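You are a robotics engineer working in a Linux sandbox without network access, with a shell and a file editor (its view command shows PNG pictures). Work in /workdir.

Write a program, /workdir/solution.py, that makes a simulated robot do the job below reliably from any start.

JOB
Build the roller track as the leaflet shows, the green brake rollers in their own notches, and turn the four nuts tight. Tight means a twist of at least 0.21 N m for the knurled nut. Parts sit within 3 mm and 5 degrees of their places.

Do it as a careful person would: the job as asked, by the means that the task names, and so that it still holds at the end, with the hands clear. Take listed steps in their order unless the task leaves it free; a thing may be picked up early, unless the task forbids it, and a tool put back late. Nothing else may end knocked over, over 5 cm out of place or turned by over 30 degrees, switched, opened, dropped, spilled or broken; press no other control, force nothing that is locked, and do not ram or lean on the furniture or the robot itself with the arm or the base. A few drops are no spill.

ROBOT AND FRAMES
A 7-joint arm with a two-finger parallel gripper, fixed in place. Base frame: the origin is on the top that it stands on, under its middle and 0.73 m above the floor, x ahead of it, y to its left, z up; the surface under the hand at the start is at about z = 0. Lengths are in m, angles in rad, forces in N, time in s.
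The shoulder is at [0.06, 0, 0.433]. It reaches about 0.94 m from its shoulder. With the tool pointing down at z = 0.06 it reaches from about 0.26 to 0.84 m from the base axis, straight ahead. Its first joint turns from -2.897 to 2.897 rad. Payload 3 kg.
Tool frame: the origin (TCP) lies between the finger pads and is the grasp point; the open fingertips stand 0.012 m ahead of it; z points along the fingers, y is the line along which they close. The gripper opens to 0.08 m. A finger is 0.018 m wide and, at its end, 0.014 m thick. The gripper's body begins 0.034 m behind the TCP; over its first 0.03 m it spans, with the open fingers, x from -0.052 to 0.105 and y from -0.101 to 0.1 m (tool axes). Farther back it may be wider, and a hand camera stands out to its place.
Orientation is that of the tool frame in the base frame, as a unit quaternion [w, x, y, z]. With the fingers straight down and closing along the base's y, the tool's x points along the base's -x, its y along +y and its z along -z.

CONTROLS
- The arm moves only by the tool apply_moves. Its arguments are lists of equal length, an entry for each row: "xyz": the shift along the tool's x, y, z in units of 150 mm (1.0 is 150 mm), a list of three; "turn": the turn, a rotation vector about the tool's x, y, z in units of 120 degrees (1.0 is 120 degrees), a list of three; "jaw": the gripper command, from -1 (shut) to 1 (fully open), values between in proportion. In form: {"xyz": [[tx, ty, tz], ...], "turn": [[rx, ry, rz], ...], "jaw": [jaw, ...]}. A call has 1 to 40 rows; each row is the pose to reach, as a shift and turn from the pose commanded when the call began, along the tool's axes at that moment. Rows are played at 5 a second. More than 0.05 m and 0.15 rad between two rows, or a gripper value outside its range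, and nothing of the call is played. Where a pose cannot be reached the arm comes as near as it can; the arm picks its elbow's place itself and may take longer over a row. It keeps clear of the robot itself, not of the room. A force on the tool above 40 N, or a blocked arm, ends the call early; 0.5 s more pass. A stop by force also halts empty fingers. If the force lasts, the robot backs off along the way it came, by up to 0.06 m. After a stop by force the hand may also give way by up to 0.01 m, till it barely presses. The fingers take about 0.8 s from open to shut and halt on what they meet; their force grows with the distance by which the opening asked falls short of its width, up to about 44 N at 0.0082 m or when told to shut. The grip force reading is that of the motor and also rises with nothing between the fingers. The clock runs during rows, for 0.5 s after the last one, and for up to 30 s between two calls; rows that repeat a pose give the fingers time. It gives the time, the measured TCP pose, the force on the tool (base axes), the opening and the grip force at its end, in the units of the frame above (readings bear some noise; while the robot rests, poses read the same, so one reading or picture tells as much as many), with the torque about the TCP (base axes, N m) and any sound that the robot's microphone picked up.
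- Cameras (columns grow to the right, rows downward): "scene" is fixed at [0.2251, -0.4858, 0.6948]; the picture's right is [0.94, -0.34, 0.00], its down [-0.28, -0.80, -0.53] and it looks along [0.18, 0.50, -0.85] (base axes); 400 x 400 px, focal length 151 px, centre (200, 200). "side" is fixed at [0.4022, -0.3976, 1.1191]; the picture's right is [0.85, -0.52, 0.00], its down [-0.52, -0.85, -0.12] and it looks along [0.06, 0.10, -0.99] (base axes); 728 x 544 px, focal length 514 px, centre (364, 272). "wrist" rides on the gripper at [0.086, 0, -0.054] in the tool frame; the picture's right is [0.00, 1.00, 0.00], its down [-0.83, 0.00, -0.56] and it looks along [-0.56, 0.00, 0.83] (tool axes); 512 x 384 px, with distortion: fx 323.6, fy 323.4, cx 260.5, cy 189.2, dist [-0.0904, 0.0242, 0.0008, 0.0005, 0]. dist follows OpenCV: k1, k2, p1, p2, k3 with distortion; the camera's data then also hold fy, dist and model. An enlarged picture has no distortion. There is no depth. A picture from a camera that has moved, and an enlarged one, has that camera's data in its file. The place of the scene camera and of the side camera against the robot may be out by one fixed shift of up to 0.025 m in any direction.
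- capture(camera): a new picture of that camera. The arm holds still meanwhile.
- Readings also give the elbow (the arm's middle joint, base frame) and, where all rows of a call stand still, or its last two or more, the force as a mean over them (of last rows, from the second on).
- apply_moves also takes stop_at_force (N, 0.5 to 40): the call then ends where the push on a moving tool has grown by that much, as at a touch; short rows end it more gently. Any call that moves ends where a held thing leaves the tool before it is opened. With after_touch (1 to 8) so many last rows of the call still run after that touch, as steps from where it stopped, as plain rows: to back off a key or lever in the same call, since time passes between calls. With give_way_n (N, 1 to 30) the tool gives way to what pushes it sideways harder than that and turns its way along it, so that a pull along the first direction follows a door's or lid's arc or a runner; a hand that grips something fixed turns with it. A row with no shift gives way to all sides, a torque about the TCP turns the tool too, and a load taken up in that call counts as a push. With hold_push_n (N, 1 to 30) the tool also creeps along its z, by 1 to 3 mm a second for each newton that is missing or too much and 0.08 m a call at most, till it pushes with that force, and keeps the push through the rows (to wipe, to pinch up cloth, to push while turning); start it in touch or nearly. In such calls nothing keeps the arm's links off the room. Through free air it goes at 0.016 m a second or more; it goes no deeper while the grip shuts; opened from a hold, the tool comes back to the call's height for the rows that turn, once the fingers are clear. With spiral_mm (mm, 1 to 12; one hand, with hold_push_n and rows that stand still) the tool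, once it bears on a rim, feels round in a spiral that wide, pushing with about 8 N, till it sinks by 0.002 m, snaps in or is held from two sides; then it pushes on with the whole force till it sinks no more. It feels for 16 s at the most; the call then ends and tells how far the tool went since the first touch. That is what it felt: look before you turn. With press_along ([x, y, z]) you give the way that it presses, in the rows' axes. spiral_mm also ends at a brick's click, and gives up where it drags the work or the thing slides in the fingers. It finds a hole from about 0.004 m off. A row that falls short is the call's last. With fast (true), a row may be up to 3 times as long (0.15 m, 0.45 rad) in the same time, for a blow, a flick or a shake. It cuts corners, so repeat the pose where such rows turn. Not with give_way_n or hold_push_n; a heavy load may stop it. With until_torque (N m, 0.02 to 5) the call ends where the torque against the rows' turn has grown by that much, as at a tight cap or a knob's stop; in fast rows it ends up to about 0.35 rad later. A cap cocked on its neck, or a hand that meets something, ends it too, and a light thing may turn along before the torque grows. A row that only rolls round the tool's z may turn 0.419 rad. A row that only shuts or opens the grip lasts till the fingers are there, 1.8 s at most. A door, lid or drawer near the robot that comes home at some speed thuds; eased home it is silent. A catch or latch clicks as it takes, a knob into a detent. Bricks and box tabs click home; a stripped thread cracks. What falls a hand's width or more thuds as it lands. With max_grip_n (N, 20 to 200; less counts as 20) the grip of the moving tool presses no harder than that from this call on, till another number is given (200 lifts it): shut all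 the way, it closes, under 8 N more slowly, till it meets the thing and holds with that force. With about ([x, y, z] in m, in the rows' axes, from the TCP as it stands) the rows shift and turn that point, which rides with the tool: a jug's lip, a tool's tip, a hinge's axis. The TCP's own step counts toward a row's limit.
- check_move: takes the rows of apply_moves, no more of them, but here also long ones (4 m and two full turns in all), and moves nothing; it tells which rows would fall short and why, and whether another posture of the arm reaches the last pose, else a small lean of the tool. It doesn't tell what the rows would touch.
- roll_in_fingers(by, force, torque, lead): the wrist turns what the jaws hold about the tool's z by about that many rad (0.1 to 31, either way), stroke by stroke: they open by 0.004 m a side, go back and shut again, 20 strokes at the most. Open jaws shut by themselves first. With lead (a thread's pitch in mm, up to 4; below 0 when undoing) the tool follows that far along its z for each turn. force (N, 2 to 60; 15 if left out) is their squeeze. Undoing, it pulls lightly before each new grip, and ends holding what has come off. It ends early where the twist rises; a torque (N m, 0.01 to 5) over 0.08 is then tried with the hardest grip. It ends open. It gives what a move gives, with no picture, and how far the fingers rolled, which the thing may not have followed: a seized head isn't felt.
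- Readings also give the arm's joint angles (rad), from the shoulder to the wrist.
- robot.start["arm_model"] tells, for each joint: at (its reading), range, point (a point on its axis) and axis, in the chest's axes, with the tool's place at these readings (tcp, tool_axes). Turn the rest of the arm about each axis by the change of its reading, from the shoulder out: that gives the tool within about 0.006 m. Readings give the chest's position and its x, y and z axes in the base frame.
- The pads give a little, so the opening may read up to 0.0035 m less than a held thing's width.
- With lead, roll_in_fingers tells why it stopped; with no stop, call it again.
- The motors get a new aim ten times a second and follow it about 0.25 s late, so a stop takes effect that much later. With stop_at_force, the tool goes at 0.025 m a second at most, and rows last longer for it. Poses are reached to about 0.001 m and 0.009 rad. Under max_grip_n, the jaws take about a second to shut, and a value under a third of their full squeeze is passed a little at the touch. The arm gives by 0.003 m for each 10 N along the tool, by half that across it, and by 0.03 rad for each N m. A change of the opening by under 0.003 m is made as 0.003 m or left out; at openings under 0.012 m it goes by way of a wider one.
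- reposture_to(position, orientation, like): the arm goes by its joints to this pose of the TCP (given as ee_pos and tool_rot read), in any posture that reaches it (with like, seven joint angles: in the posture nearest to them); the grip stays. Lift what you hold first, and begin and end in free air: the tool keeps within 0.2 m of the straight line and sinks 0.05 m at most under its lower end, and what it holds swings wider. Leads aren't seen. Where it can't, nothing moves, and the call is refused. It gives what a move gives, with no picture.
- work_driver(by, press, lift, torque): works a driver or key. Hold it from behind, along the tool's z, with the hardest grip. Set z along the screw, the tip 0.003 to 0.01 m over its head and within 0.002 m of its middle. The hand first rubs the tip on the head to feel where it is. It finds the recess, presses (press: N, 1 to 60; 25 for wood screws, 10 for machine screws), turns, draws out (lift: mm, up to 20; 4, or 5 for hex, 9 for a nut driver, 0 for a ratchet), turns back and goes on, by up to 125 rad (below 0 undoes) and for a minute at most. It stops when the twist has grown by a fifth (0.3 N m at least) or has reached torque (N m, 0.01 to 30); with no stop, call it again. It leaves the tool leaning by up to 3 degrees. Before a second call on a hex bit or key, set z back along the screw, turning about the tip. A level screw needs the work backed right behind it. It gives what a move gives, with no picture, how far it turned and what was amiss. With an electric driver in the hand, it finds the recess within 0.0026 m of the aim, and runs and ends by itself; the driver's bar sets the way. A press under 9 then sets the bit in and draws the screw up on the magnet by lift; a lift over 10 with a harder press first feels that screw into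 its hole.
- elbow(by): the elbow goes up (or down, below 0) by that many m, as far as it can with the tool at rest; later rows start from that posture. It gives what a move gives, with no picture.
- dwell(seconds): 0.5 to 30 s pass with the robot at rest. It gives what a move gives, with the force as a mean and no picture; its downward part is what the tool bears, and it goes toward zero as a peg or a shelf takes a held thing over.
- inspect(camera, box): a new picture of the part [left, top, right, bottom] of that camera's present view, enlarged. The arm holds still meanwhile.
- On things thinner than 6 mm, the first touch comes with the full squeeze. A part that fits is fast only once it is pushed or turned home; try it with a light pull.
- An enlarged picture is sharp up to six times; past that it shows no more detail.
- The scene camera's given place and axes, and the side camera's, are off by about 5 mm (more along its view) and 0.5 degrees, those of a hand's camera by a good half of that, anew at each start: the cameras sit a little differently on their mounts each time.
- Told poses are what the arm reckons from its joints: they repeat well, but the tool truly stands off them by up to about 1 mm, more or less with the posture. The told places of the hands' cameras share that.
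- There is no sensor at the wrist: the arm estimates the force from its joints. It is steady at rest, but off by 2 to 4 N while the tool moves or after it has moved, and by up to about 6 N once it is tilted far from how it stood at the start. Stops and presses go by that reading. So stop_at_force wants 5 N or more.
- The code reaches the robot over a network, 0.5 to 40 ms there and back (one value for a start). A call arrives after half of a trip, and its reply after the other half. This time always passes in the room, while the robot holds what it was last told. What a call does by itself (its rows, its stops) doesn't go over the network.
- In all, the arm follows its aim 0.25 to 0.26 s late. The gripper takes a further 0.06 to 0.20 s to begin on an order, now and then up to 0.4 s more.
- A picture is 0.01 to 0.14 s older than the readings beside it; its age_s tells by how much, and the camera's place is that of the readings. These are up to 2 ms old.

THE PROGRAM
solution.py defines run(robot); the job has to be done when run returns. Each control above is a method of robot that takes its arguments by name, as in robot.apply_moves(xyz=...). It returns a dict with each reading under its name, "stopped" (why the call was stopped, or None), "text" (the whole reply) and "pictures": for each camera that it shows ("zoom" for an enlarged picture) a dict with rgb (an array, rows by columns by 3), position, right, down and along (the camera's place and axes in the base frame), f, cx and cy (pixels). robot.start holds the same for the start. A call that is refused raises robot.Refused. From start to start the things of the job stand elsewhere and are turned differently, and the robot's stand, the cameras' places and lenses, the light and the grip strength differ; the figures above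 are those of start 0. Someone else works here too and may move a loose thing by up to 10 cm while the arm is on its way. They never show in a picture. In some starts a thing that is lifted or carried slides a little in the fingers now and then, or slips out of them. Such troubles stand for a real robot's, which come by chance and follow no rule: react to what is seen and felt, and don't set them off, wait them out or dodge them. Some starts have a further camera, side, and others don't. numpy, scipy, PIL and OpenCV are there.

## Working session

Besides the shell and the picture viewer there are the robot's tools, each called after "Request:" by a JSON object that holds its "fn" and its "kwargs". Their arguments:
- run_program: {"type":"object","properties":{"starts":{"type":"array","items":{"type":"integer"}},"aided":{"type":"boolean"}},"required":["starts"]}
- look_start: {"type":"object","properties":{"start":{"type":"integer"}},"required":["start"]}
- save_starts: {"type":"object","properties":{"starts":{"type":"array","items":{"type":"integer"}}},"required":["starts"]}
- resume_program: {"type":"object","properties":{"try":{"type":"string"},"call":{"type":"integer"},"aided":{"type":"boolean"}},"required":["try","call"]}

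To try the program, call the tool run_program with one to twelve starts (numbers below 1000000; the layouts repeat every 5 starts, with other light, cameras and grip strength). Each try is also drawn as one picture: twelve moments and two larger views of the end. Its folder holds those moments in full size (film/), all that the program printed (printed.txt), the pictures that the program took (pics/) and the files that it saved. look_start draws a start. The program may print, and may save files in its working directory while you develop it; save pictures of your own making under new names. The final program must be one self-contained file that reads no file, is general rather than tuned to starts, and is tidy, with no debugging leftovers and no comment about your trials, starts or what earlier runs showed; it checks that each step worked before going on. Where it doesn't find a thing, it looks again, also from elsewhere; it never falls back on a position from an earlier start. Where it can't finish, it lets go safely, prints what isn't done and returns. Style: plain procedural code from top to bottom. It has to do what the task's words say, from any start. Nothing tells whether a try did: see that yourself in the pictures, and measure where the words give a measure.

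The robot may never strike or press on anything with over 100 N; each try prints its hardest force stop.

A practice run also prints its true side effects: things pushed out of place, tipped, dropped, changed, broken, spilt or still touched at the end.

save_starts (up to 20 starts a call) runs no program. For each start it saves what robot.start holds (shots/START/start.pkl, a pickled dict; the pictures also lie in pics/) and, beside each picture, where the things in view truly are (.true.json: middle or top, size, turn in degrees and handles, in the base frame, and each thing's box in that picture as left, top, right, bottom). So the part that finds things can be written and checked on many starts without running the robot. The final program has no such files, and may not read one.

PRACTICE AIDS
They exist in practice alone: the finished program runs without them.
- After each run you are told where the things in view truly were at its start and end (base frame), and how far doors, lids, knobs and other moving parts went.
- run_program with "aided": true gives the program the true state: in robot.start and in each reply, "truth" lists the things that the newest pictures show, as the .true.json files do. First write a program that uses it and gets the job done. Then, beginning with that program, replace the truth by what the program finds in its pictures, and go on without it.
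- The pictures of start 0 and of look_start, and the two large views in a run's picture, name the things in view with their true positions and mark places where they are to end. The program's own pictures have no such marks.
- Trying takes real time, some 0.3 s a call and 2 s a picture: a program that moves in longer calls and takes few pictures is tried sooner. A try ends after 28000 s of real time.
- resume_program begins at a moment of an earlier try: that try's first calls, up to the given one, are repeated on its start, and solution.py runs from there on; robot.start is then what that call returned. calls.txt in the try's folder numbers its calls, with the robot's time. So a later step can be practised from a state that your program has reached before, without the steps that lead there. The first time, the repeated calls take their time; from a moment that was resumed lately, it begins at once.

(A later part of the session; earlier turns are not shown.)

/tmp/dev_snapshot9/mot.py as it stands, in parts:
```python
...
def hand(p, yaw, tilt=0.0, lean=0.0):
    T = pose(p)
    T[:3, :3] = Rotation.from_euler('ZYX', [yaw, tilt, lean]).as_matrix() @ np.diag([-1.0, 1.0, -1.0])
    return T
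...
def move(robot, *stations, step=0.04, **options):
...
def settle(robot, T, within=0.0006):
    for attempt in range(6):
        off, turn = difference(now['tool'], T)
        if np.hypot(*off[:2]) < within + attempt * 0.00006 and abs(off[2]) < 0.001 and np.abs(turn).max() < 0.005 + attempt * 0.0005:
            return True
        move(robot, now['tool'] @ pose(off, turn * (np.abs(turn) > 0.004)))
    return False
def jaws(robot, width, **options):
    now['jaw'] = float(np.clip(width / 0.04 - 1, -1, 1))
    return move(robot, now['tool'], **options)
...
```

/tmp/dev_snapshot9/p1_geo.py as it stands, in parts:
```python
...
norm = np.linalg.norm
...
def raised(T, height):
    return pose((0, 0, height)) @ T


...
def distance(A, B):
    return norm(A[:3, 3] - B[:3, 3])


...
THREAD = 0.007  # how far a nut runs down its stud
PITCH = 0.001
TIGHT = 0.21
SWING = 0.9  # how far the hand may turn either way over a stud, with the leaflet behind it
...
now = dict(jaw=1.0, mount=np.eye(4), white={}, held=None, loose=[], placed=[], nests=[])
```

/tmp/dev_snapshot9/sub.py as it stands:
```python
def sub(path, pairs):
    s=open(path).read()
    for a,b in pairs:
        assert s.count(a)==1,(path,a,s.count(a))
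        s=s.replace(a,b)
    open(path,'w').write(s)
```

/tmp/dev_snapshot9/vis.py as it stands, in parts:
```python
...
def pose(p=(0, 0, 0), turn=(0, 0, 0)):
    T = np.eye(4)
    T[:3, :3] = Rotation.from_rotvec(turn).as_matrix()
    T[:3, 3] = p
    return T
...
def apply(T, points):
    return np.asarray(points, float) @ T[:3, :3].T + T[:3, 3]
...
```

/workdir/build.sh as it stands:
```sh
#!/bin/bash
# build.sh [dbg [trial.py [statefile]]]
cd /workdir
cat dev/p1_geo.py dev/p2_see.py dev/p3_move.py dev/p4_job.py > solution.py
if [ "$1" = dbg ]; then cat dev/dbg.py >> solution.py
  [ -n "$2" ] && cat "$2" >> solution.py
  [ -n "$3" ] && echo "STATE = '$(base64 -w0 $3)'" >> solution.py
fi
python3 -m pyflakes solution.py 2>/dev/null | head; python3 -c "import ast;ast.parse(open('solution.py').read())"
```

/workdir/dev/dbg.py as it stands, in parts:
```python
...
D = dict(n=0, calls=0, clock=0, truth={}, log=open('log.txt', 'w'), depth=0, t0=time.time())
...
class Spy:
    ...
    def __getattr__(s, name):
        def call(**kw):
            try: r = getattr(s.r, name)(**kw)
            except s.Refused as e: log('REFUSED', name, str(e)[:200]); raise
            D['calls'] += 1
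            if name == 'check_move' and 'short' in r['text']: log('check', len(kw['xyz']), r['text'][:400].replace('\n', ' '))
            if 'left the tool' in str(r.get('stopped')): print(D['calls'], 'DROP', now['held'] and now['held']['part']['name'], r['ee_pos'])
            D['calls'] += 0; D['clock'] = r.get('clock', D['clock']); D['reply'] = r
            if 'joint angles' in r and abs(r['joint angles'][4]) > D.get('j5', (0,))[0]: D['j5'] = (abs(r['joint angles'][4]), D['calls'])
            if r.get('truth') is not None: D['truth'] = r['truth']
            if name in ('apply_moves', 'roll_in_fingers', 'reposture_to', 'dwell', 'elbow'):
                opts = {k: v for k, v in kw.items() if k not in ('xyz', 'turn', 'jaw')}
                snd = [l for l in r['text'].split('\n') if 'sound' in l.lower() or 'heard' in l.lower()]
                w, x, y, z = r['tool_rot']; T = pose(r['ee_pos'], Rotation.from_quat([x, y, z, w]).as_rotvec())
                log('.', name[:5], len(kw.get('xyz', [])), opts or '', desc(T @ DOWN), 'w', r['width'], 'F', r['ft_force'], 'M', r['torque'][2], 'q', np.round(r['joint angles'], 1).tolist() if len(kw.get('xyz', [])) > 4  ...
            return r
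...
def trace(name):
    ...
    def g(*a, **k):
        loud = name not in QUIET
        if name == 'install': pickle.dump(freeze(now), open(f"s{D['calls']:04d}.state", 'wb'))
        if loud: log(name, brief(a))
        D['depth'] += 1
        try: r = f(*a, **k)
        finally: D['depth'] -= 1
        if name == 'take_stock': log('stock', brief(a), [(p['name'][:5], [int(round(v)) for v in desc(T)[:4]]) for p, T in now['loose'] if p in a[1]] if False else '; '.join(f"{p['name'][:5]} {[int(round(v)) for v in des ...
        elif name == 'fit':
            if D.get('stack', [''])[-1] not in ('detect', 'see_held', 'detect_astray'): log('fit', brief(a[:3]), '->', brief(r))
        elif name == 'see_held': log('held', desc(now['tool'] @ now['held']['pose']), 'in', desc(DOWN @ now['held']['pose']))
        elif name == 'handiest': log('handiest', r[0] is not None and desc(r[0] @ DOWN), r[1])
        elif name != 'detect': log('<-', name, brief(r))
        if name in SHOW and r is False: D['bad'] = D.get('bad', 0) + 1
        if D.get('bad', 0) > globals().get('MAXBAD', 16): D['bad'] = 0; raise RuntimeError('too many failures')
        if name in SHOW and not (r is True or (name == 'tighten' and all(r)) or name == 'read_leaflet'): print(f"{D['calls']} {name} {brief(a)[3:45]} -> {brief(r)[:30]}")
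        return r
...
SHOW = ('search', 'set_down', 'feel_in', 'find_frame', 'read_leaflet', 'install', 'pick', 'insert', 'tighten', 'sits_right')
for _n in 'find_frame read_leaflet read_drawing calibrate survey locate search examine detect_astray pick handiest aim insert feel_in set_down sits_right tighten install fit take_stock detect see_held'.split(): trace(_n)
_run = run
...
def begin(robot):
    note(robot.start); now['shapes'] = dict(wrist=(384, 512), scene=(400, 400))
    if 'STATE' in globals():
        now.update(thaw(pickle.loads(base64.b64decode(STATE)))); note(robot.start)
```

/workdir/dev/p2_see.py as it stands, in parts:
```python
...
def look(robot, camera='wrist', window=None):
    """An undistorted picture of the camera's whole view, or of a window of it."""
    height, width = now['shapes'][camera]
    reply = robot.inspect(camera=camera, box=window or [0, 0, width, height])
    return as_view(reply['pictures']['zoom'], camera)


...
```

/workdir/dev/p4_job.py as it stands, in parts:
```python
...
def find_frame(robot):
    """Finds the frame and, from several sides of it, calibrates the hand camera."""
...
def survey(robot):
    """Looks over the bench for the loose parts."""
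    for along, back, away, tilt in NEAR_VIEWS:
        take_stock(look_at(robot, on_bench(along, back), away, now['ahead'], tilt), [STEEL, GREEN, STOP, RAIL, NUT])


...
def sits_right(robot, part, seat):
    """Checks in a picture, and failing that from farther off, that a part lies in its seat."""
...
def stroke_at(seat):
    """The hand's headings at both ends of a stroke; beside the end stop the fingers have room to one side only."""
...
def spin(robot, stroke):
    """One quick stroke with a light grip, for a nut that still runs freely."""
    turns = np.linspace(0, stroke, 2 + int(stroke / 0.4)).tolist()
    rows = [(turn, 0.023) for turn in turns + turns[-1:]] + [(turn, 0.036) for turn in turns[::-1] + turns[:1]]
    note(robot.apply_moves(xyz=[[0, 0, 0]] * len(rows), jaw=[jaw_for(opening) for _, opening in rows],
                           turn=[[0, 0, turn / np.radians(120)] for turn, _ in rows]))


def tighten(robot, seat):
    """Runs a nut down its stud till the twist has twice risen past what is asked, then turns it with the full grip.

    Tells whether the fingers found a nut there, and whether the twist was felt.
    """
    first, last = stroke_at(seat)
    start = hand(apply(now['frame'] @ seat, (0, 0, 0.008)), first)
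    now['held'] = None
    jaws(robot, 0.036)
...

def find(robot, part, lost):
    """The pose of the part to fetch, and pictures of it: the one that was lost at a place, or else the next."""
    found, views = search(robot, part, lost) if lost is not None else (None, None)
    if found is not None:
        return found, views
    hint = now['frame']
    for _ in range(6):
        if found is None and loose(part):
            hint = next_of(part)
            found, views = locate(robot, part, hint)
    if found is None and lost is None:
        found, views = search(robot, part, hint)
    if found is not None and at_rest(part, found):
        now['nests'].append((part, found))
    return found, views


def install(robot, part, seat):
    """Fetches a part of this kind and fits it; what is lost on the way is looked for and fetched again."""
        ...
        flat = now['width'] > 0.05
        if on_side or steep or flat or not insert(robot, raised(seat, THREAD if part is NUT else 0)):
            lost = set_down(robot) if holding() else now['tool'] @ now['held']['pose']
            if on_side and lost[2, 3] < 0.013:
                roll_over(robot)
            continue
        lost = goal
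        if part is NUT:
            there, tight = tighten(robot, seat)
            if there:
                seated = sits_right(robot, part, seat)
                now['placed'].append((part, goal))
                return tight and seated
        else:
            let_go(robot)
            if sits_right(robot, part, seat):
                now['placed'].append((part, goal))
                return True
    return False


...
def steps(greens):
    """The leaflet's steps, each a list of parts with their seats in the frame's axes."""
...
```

```bash
cd /workdir; head -30 runs/052_start47/calls.txt | cut -c1-300; grep -il crack runs/*/log.txt | head; grep -ih "sound\|heard" runs/05[023]*/log.txt | sed 's/.*\(sound\|heard\)/\1/' | sort | uniq -c
```

```text
1 0.1 s inspect
2 3.8 s apply_moves
3 3.8 s inspect
4 8.4 s apply_moves
5 8.4 s inspect
6 10.6 s apply_moves
7 10.6 s inspect
8 13.9 s apply_moves
9 13.9 s inspect
10 16.2 s apply_moves
11 17.5 s reposture_to
12 17.5 s inspect
13 21.3 s apply_moves
14 21.3 s inspect
15 21.4 s inspect
16 21.4 s inspect
17 24.7 s apply_moves
18 24.7 s inspect
19 30.5 s apply_moves
20 31.9 s reposture_to
21 31.9 s inspect
22 37.4 s apply_moves
23 39.1 s reposture_to
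24 39.1 s inspect
25 44.1 s apply_moves
26 45.4 s reposture_to
27 45.4 s inspect
28 54.9 s apply_moves
29 54.9 s inspect
30 57.1 s check_move
      3 heard: thud
```

```bash
cd /workdir; cat dev/sub.py; mkdir -p dev/old10; cp dev/p?_*.py dev/old10/
cat > dev/t_g.py <<'E'
def trial(robot):
    begin(robot)
    jaws(robot, 0); move(robot, now['tool'], now['tool'])
    print('G', now['reply']['gripper_force'])
E
./build.sh dbg dev/t_g.py
```

```text
def sub(path, pairs):
    s=open(path).read()
    for a,b in pairs:
        assert s.count(a)==1,(path,a,s.count(a))
        s=s.replace(a,b)
    open(path,'w').write(s)
```

Request:
{"fn": "run_program", "kwargs": {"starts": [0,47,48,1,2,3,4,5]}}

```text
start 0: the program ran to its end; ended at 2 s after 2 calls; force stops 0; side effects: none; picture: runs/054_start0/film.png
truly, at the start (base frame, m): steel roller middle [0.213, -0.208, 0.026], turned 0.0 degrees; steel roller middle [0.783, -0.208, 0.026], turned 0.0 degrees; steel roller middle [0.121, -0.208, 0.026], turned 0.0 degrees; green brake roller middle [0.829, -0.208, 0.026], turned 0.0 degrees; steel roller middle [0.737, -0.208, 0.026], turned 0.0 degrees; steel roller middle [0.075, -0.208, 0.026], turned 0.0 degrees; green brake roller middle [0.875, -0.208, 0.026], turned 0.0 degrees; steel roller middle [0.167, -0.208, 0.026], turned 0.0 degrees; end stop middle [-0.045, -0.25, 0.038], turned 0.0 degrees; guide rail middle [0.331, -0.405, 0.009], turned 6.0 degrees; guide rail middle [0.637, -0.343, 0.009], turned -1.0 degrees; knurled nut middle [-0.02, -0.379, 0.009], turned -91.0 degrees; knurled nut middle [0.08, -0.354, 0.009], turned -57.0 degrees; knurled nut middle [0.024, -0.289, 0.009], turned -117.0 degrees; knurled nut middle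 [0.006, -0.226, 0.009], turned -89.0 degrees; track leaflet middle [0.439, 0.022, 0.133], turned -1.0 degrees
truly, at the end (base frame, m): steel roller middle [0.213, -0.208, 0.026], turned 0.0 degrees; steel roller middle [0.783, -0.208, 0.026], turned 0.0 degrees; steel roller middle [0.121, -0.208, 0.026], turned 0.0 degrees; green brake roller middle [0.829, -0.208, 0.026], turned 0.0 degrees; steel roller middle [0.737, -0.208, 0.026], turned 0.0 degrees; steel roller middle [0.075, -0.208, 0.026], turned 0.0 degrees; green brake roller middle [0.875, -0.208, 0.026], turned 0.0 degrees; steel roller middle [0.167, -0.208, 0.026], turned 0.0 degrees; end stop middle [-0.045, -0.25, 0.038], turned 0.0 degrees; guide rail middle [0.331, -0.405, 0.009], turned 6.0 degrees; guide rail middle [0.637, -0.343, 0.009], turned -1.0 degrees; knurled nut middle [-0.02, -0.379, 0.009], turned -91.0 degrees; knurled nut middle [0.08, -0.354, 0.009], turned -57.0 degrees; knurled nut middle [0.024, -0.289, 0.009], turned -117.0 degrees; knurled nut middle [0.006, -0.226, 0.009], turned -89.0 degrees; track leaflet middle [0.439, 0.022, 0.133], turned -1.0 degrees
G 33.7
clock 2.5 calls 2 views 0 real 1 j5 (0.007, 1)

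start 47: the program ran to its end; ended at 2 s after 2 calls; force stops 0; side effects: none; picture: runs/054_start47/film.png
truly, at the start (base frame, m): steel roller middle [0.213, -0.208, 0.026], turned 0.0 degrees; steel roller middle [0.783, -0.208, 0.026], turned 0.0 degrees; steel roller middle [0.121, -0.208, 0.026], turned 0.0 degrees; green brake roller middle [0.829, -0.208, 0.026], turned 0.0 degrees; steel roller middle [0.737, -0.208, 0.026], turned 0.0 degrees; steel roller middle [0.075, -0.208, 0.026], turned 0.0 degrees; green brake roller middle [0.875, -0.208, 0.026], turned 0.0 degrees; steel roller middle [0.167, -0.208, 0.026], turned 0.0 degrees; end stop middle [-0.045, -0.25, 0.038], turned 0.0 degrees; guide rail middle [0.256, -0.392, 0.009], turned 13.0 degrees; guide rail middle [0.726, -0.342, 0.009], turned -2.0 degrees; knurled nut middle [0.018, -0.32, 0.009], turned -85.0 degrees; knurled nut middle [0.015, -0.374, 0.009], turned -110.0 degrees; knurled nut middle [0.015, -0.255, 0.009], turned -73.0 degrees; knurled nut middle [0.011, -0.156, 0.009], turned -111.0 degrees
truly, at the end (base frame, m): steel roller middle [0.213, -0.208, 0.026], turned 0.0 degrees; steel roller middle [0.783, -0.208, 0.026], turned 0.0 degrees; steel roller middle [0.121, -0.208, 0.026], turned 0.0 degrees; green brake roller middle [0.829, -0.208, 0.026], turned 0.0 degrees; steel roller middle [0.737, -0.208, 0.026], turned 0.0 degrees; steel roller middle [0.075, -0.208, 0.026], turned 0.0 degrees; green brake roller middle [0.875, -0.208, 0.026], turned 0.0 degrees; steel roller middle [0.167, -0.208, 0.026], turned 0.0 degrees; end stop middle [-0.045, -0.25, 0.038], turned 0.0 degrees; guide rail middle [0.256, -0.392, 0.009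], turned 13.0 degrees; guide rail middle [0.726, -0.342, 0.009], turned -2.0 degrees; knurled nut middle [0.018, -0.32, 0.009], turned -85.0 degrees; knurled nut middle [0.015, -0.374, 0.009], turned -110.0 degrees; knurled nut middle [0.015, -0.255, 0.009], turned -73.0 degrees; knurled nut middle [0.011, -0.156, 0.009], turned -111.0 degrees
G 28.8
clock 2.5 calls 2 views 0 real 1 j5 (0.002, 1)

start 48: the program ran to its end; ended at 2 s after 2 calls; force stops 0; side effects: none; picture: runs/054_start48/film.png
truly, at the start (base frame, m): steel roller middle [0.213, -0.208, 0.026], turned 0.0 degrees; steel roller middle [0.783, -0.208, 0.026], turned 0.0 degrees; steel roller middle [0.121, -0.208, 0.026], turned 0.0 degrees; green brake roller middle [0.829, -0.208, 0.026], turned 0.0 degrees; steel roller middle [0.737, -0.208, 0.026], turned 0.0 degrees; steel roller middle [0.075, -0.208, 0.026], turned 0.0 degrees; green brake roller middle [0.875, -0.208, 0.026], turned 0.0 degrees; steel roller middle [0.167, -0.208, 0.026], turned 0.0 degrees; end stop middle [-0.045, -0.25, 0.038], turned 0.0 degrees; guide rail middle [0.254, -0.381, 0.009], turned 9.0 degrees; guide rail middle [0.689, -0.389, 0.009], turned 13.0 degrees; knurled nut middle [0.02, -0.406, 0.009], turned -85.0 degrees; knurled nut middle [-0.005, -0.29, 0.009], turned -92.0 degrees; knurled nut middle [0.023, -0.207, 0.009], turned -111.0 degrees; knurled nut middle [0.009, -0.142, 0.009], turned -52.0 degrees
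truly, at the end (base frame, m): steel roller middle [0.213, -0.208, 0.026], turned 0.0 degrees; steel roller middle [0.783, -0.208, 0.026], turned 0.0 degrees; steel roller middle [0.121, -0.208, 0.026], turned 0.0 degrees; green brake roller middle [0.829, -0.208, 0.026], turned 0.0 degrees; steel roller middle [0.737, -0.208, 0.026], turned 0.0 degrees; steel roller middle [0.075, -0.208, 0.026], turned 0.0 degrees; green brake roller middle [0.875, -0.208, 0.026], turned 0.0 degrees; steel roller middle [0.167, -0.208, 0.026], turned 0.0 degrees; end stop middle [-0.045, -0.25, 0.038], turned 0.0 degrees; guide rail middle [0.254, -0.381, 0.009], turned 9.0 degrees; guide rail middle [0.689, -0.389, 0.009], turned 13.0 degrees; knurled nut middle [0.02, -0.406, 0.009], turned -85.0 degrees; knurled nut middle [-0.005, -0.29, 0.009], turned -92.0 degrees; knurled nut middle [0.023, -0.207, 0.009], turned -111.0 degrees; knurled nut middle [0.009, -0.142, 0.009], turned -52.0 degrees
G 22.0
clock 2.3 calls 2 views 0 real 1 j5 None

start 1: the program ran to its end; ended at 3 s after 2 calls; force stops 0; side effects: none; picture: runs/054_start1/film.png
truly, at the start (base frame, m): steel roller middle [0.213, -0.208, 0.026], turned 0.0 degrees; steel roller middle [0.783, -0.208, 0.026], turned 0.0 degrees; steel roller middle [0.121, -0.208, 0.026], turned 0.0 degrees; green brake roller middle [0.829, -0.208, 0.026], turned 0.0 degrees; steel roller middle [0.737, -0.208, 0.026], turned 0.0 degrees; steel roller middle [0.075, -0.208, 0.026], turned 0.0 degrees; green brake roller middle [0.875, -0.208, 0.026], turned 0.0 degrees; steel roller middle [0.167, -0.208, 0.026], turned 0.0 degrees; end stop middle [-0.045, -0.25, 0.038], turned 0.0 degrees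; guide rail middle [0.377, -0.415, 0.009], turned 1.0 degrees; guide rail middle [0.644, -0.357, 0.009], turned 5.0 degrees; knurled nut middle [0.155, -0.348, 0.009], turned -115.0 degrees; knurled nut middle [0.067, -0.37, 0.009], turned -63.0 degrees; knurled nut middle [0.021, -0.286, 0.009], turned -83.0 degrees; knurled nut middle [-0.002, -0.151, 0.009], turned -66.0 degrees; track leaflet middle [0.419, 0.027, 0.133], turned -5.0 degrees
truly, at the end (base frame, m): steel roller middle [0.213, -0.208, 0.026], turned 0.0 degrees; steel roller middle [0.783, -0.208, 0.026], turned 0.0 degrees; steel roller middle [0.121, -0.208, 0.026], turned 0.0 degrees; green brake roller middle [0.829, -0.208, 0.026], turned 0.0 degrees; steel roller middle [0.737, -0.208, 0.026], turned 0.0 degrees; steel roller middle [0.075, -0.208, 0.026], turned 0.0 degrees; green brake roller middle [0.875, -0.208, 0.026], turned 0.0 degrees; steel roller middle [0.167, -0.208, 0.026], turned 0.0 degrees; end stop middle [-0.045, -0.25, 0.038], turned 0.0 degrees; guide rail middle [0.377, -0.415, 0.009], turned 1.0 degrees; guide rail middle [0.644, -0.357, 0.009], turned 5.0 degrees; knurled nut middle [0.155, -0.348, 0.009], turned -115.0 degrees; knurled nut middle [0.067, -0.37, 0.009], turned -63.0 degrees; knurled nut middle [0.021, -0.286, 0.009], turned -83.0 degrees; knurled nut middle [-0.002, -0.151, 0.009], turned -66.0 degrees; track leaflet middle [0.419, 0.027, 0.133], turned -5.0 degrees
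G 21.7
clock 2.7 calls 2 views 0 real 2 j5 (0.003, 1)

start 2: the program ran to its end; ended at 2 s after 2 calls; force stops 0; side effects: none; picture: runs/054_start2/film.png
truly, at the start (base frame, m): steel roller middle [0.213, -0.208, 0.026], turned 0.0 degrees; steel roller middle [0.783, -0.208, 0.026], turned 0.0 degrees; steel roller middle [0.121, -0.208, 0.026], turned 0.0 degrees; green brake roller middle [0.829, -0.208, 0.026], turned 0.0 degrees; steel roller middle [0.737, -0.208, 0.026], turned 0.0 degrees; steel roller middle [0.075, -0.208, 0.026], turned 0.0 degrees; green brake roller middle [0.875, -0.208, 0.026], turned 0.0 degrees; steel roller middle [0.167, -0.208, 0.026], turned 0.0 degrees; end stop middle [-0.045, -0.25, 0.038], turned 0.0 degrees; guide rail middle [0.256, -0.392, 0.009], turned 13.0 degrees; guide rail middle [0.726, -0.342, 0.009], turned -2.0 degrees; knurled nut middle [0.018, -0.32, 0.009], turned -85.0 degrees; knurled nut middle [0.015, -0.374, 0.009], turned -110.0 degrees; knurled nut middle [0.015, -0.255, 0.009], turned -73.0 degrees; knurled nut middle [0.011, -0.156, 0.009], turned -111.0 degrees; track leaflet middle [0.572, 0.057, 0.133], turned -5.0 degrees
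truly, at the end (base frame, m): steel roller middle [0.213, -0.208, 0.026], turned 0.0 degrees; steel roller middle [0.783, -0.208, 0.026], turned 0.0 degrees; steel roller middle [0.121, -0.208, 0.026], turned 0.0 degrees; green brake roller middle [0.829, -0.208, 0.026], turned 0.0 degrees; steel roller middle [0.737, -0.208, 0.026], turned 0.0 degrees; steel roller middle [0.075, -0.208, 0.026], turned 0.0 degrees; green brake roller middle [0.875, -0.208, 0.026], turned 0.0 degrees; steel roller middle [0.167, -0.208, 0.026], turned 0.0 degrees; end stop middle [-0.045, -0.25, 0.038], turned 0.0 degrees; guide rail middle [0.256, -0.392, 0.009], turned 13.0 degrees; guide rail middle [0.726, -0.342, 0.009], turned -2.0 degrees; knurled nut middle [0.018, -0.32, 0.009], turned -85.0 degrees; knurled nut middle [0.015, -0.374, 0.009], turned -110.0 degrees; knurled nut middle [0.015, -0.255, 0.009], turned -73.0 degrees; knurled nut middle [0.011, -0.156, 0.009], turned -111.0 degrees; track leaflet middle [0.572, 0.057, 0.133], turned -5.0 degrees
G 25.0
clock 2.3 calls 2 views 0 real 2 j5 (0.007, 1)

start 3: the program ran to its end; ended at 3 s after 2 calls; force stops 0; side effects: none; picture: runs/054_start3/film.png
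truly, at the start (base frame, m): steel roller middle [0.213, -0.208, 0.026], turned 0.0 degrees; steel roller middle [0.783, -0.208, 0.026], turned 0.0 degrees; steel roller middle [0.121, -0.208, 0.026], turned 0.0 degrees; green brake roller middle [0.829, -0.208, 0.026], turned 0.0 degrees; steel roller middle [0.737, -0.208, 0.026], turned 0.0 degrees; steel roller middle [0.075, -0.208, 0.026], turned 0.0 degrees; green brake roller middle [0.875, -0.208, 0.026], turned 0.0 degrees; steel roller middle [0.167, -0.208, 0.026], turned 0.0 degrees; end stop middle [-0.045, -0.25, 0.038], turned 0.0 degrees; guide rail middle [0.254, -0.381, 0.009], turned 9.0 degrees; guide rail middle [0.689, -0.389, 0.009], turned 13.0 degrees; knurled nut middle [0.02, -0.406, 0.009], turned -85.0 degrees; knurled nut middle [-0.005, -0.29, 0.009], turned -92.0 degrees; knurled nut middle [0.023, -0.207, 0.009], turned -111.0 degrees; knurled nut middle [0.009, -0.142, 0.009], turned -52.0 degrees; track leaflet middle [0.399, 0.074, 0.133], turned 8.0 degrees
truly, at the end (base frame, m): steel roller middle [0.213, -0.208, 0.026], turned 0.0 degrees; steel roller middle [0.783, -0.208, 0.026], turned 0.0 degrees; steel roller middle [0.121, -0.208, 0.026], turned 0.0 degrees; green brake roller middle [0.829, -0.208, 0.026], turned 0.0 degrees; steel roller middle [0.737, -0.208, 0.026], turned 0.0 degrees; steel roller middle [0.075, -0.208, 0.026], turned 0.0 degrees; green brake roller middle [0.875, -0.208, 0.026], turned 0.0 degrees; steel roller middle [0.167, -0.208, 0.026], turned 0.0 degrees; end stop middle [-0.045, -0.25, 0.038], turned 0.0 degrees; guide rail middle [0.254, -0.381, 0.009], turned 9.0 degrees; guide rail middle [0.689, -0.389, 0.009], turned 13.0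 degrees; knurled nut middle [0.02, -0.406, 0.009], turned -85.0 degrees; knurled nut middle [-0.005, -0.29, 0.009], turned -92.0 degrees; knurled nut middle [0.023, -0.207, 0.009], turned -111.0 degrees; knurled nut middle [0.009, -0.142, 0.009], turned -52.0 degrees; track leaflet middle [0.399, 0.074, 0.133], turned 8.0 degrees
G 19.6
clock 2.5 calls 2 views 0 real 2 j5 None

start 4: the program ran to its end; ended at 2 s after 2 calls; force stops 0; side effects: none; picture: runs/054_start4/film.png
truly, at the start (base frame, m): steel roller middle [0.213, -0.208, 0.026], turned 0.0 degrees; steel roller middle [0.783, -0.208, 0.026], turned 0.0 degrees; steel roller middle [0.121, -0.208, 0.026], turned 0.0 degrees; green brake roller middle [0.829, -0.208, 0.026], turned 0.0 degrees; steel roller middle [0.737, -0.208, 0.026], turned 0.0 degrees; steel roller middle [0.075, -0.208, 0.026], turned 0.0 degrees; green brake roller middle [0.875, -0.208, 0.026], turned 0.0 degrees; steel roller middle [0.167, -0.208, 0.026], turned 0.0 degrees; end stop middle [-0.045, -0.25, 0.038], turned 0.0 degrees; guide rail middle [0.321, -0.403, 0.009], turned 2.0 degrees; guide rail middle [0.726, -0.335, 0.009], turned 4.0 degrees; knurled nut middle [0.011, -0.324, 0.009], turned -121.0 degrees; knurled nut middle [0.101, -0.341, 0.009], turned -99.0 degrees; knurled nut middle [0.024, -0.266, 0.009], turned -79.0 degrees; knurled nut middle [0.008, -0.17, 0.009], turned -89.0 degrees; track leaflet middle [0.53, 0.041, 0.133], turned -9.0 degrees
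truly, at the end (base frame, m): steel roller middle [0.213, -0.208, 0.026], turned 0.0 degrees; steel roller middle [0.783, -0.208, 0.026], turned 0.0 degrees; steel roller middle [0.121, -0.208, 0.026], turned 0.0 degrees; green brake roller middle [0.829, -0.208, 0.026], turned 0.0 degrees; steel roller middle [0.737, -0.208, 0.026], turned 0.0 degrees; steel roller middle [0.075, -0.208, 0.026], turned 0.0 degrees; green brake roller middle [0.875, -0.208, 0.026], turned 0.0 degrees; steel roller middle [0.167, -0.208, 0.026], turned 0.0 degrees; end stop middle [-0.045, -0.25, 0.038], turned 0.0 degrees; guide rail middle [0.321, -0.403, 0.009], turned 2.0 degrees; guide rail middle [0.726, -0.335, 0.009], turned 4.0 degrees; knurled nut middle [0.011, -0.324, 0.009], turned -121.0 degrees; knurled nut middle [0.101, -0.341, 0.009], turned -99.0 degrees; knurled nut middle [0.024, -0.266, 0.009], turned -79.0 degrees; knurled nut middle [0.008, -0.17, 0.009], turned -89.0 degrees; track leaflet middle [0.53, 0.041, 0.133], turned -9.0 degrees
G 26.5
clock 2.3 calls 2 views 0 real 1 j5 (0.012, 1)

start 5: the program ran to its end; ended at 2 s after 2 calls; force stops 0; side effects: none; picture: runs/054_start5/film.png
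truly, at the start (base frame, m): steel roller middle [0.213, -0.208, 0.026], turned 0.0 degrees; steel roller middle [0.783, -0.208, 0.026], turned 0.0 degrees; steel roller middle [0.121, -0.208, 0.026], turned 0.0 degrees; green brake roller middle [0.829, -0.208, 0.026], turned 0.0 degrees; steel roller middle [0.737, -0.208, 0.026], turned 0.0 degrees; steel roller middle [0.075, -0.208, 0.026], turned 0.0 degrees; green brake roller middle [0.875, -0.208, 0.026], turned 0.0 degrees; steel roller middle [0.167, -0.208, 0.026], turned 0.0 degrees; end stop middle [-0.045, -0.25, 0.038], turned 0.0 degrees; guide rail middle [0.331, -0.405, 0.009], turned 6.0 degrees; guide rail middle [0.637, -0.343, 0.009], turned -1.0 degrees; knurled nut middle [-0.02, -0.379, 0.009], turned -91.0 degrees; knurled nut middle [0.08, -0.354, 0.009], turned -57.0 degrees; knurled nut middle [0.024, -0.289, 0.009], turned -117.0 degrees; knurled nut middle [0.006, -0.226, 0.009], turned -89.0 degrees
truly, at the end (base frame, m): steel roller middle [0.213, -0.208, 0.026], turned 0.0 degrees; steel roller middle [0.783, -0.208, 0.026], turned 0.0 degrees; steel roller middle [0.121, -0.208, 0.026], turned 0.0 degrees; green brake roller middle [0.829, -0.208, 0.026], turned 0.0 degrees; steel roller middle [0.737, -0.208, 0.026], turned 0.0 degrees; steel roller middle [0.075, -0.208, 0.026], turned 0.0 degrees; green brake roller middle [0.875, -0.208, 0.026], turned 0.0 degrees; steel roller middle [0.167, -0.208, 0.026], turned 0.0 degrees; end stop middle [-0.045, -0.25, 0.038], turned 0.0 degrees; guide rail middle [0.331, -0.405, 0.009], turned 6.0 degrees; guide rail middle [0.637, -0.343, 0.009], turned -1.0 degrees; knurled nut middle [-0.02, -0.379, 0.009], turned -91.0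 degrees; knurled nut middle [0.08, -0.354, 0.009], turned -57.0 degrees; knurled nut middle [0.024, -0.289, 0.009], turned -117.0 degrees; knurled nut middle [0.006, -0.226, 0.009], turned -89.0 degrees
G 16.0
clock 2.3 calls 2 views 0 real 1 j5 None
```

```bash
cd /workdir/dev; python3 - <<'E'
import re
s=open('p4_job.py').read()
a=s.index('def tighten(robot, seat):'); b=s.index('def find(robot, part, lost):')
new='''def wring(robot):
    """Turns the nut with the full grip, past one of its lobes, and gives the greatest twist; None if there is no nut."""
    jaws(robot, 0)
    twists = []
    while now['width'] > 0.02 and len(twists) < 15:
        move(robot, now['tool'] @ pose(turn=(0, 0, SWING / 15)))
        twists.append(now['reply']['torque'][2])
    jaws(robot, 0.036)
    if len(twists) < 15:
        return None
    return np.convolve(twists, np.ones(3) / 3, 'valid').max() - now['reply']['torque'][2]


def centred(robot, goal):
    """Brings the open fingers back round the nut for the next stroke."""
    move(robot, goal)
    if distance(now['tool'], goal) > 0.002:
        settle(robot, goal)
    return distance(now['tool'], goal) < 0.004


def tighten(robot, seat):
    """Runs a nut down its stud and wrings it till the twist is well past what is asked; gives the twist, as wring does."""
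    first, last = stroke_at(seat)
    start = hand(apply(now['frame'] @ seat, (0, 0, 0.008)), first)
    now['held'], twist = None, 0.0
    jaws(robot, 0.036)
    for turns in [THREAD / PITCH] + [0.5] * 8:
        for _ in np.arange(0, 2 * np.pi * turns, first - last):
            if centred(robot, start):
                spin(robot, first - last)
        if centred(robot, start) and settle(robot, start):
            twist = wring(robot)
        if twist is None or twist > 1.5 * TIGHT:
            break
    move(robot, raised(now['tool'], 0.03), step=0.015)
    jaws(robot, 0.08)
    return twist


'''
s=s[:a]+new+s[b:]
old='''            there, tight = tighten(robot, seat)
            if there:
                seated = sits_right(robot, part, seat)
                now['placed'].append((part, goal))
                return tight and seated
'''
assert old in s
s=s.replace(old,'''            twist = tighten(robot, seat)
            if twist is not None:
                seated = sits_right(robot, part, seat)
                now['placed'].append((part, goal))
                return seated and twist > TIGHT
''')
open('p4_job.py','w').write(s)
from sub import sub
sub('dbg.py',[("(name == 'tighten' and all(r))","(name == 'tighten' and r and r > .32)"),("sits_right tighten install","sits_right wring tighten install"),("'M', r['torque'][2],","'M', r['torque'][2], 'G', r['gripper_force'],")])
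E
cat > t_t.py <<'E'
# twist felt on free and on tight nuts
def nut_yaw(p):
    t = [t for t in D['truth'] if 'nut' in t['name'] and norm(np.array(t['centre'][:2]) - p[:2]) < .01]
    return (t[0]['yaw'], t[0]['centre'][2]) if t else (None, None)
_tighten = tighten
def tighten(robot, seat):
    first, last = stroke_at(seat)
    start = hand(apply(now['frame'] @ seat, (0, 0, 0.008)), first); p = start[:3, 3]
    now['held'] = None
    jaws(robot, 0.036); free = []
    for _ in range(3):
        centred(robot, start); settle(robot, start); free.append(round(wring(robot), 2))
    t = _tighten(robot, seat); more = []
    look(robot); ys = [nut_yaw(p)]
    jaws(robot, 0.036); move(robot, raised(start, .03))
    for _ in range(3):
        centred(robot, start); settle(robot, start); more.append(round(wring(robot), 2)); look(robot); ys.append(nut_yaw(p)[0])
    print('RES', (p*1e3).round().tolist()[:2], 'free', *free, 'tight', round(t, 2), 'again', *more, ys)
    move(robot, raised(now['tool'], 0.03), step=0.015); jaws(robot, 0.08)
    return t
def trial(robot):
    begin(robot)
    find_frame(robot); survey(robot)
    todo = steps([1, 4])
    for part, seat in todo[1] + todo[2]: install(robot, part, seat)
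E
cd ..; ./build.sh dbg dev/t_t.py
```

```text
(no output)
```

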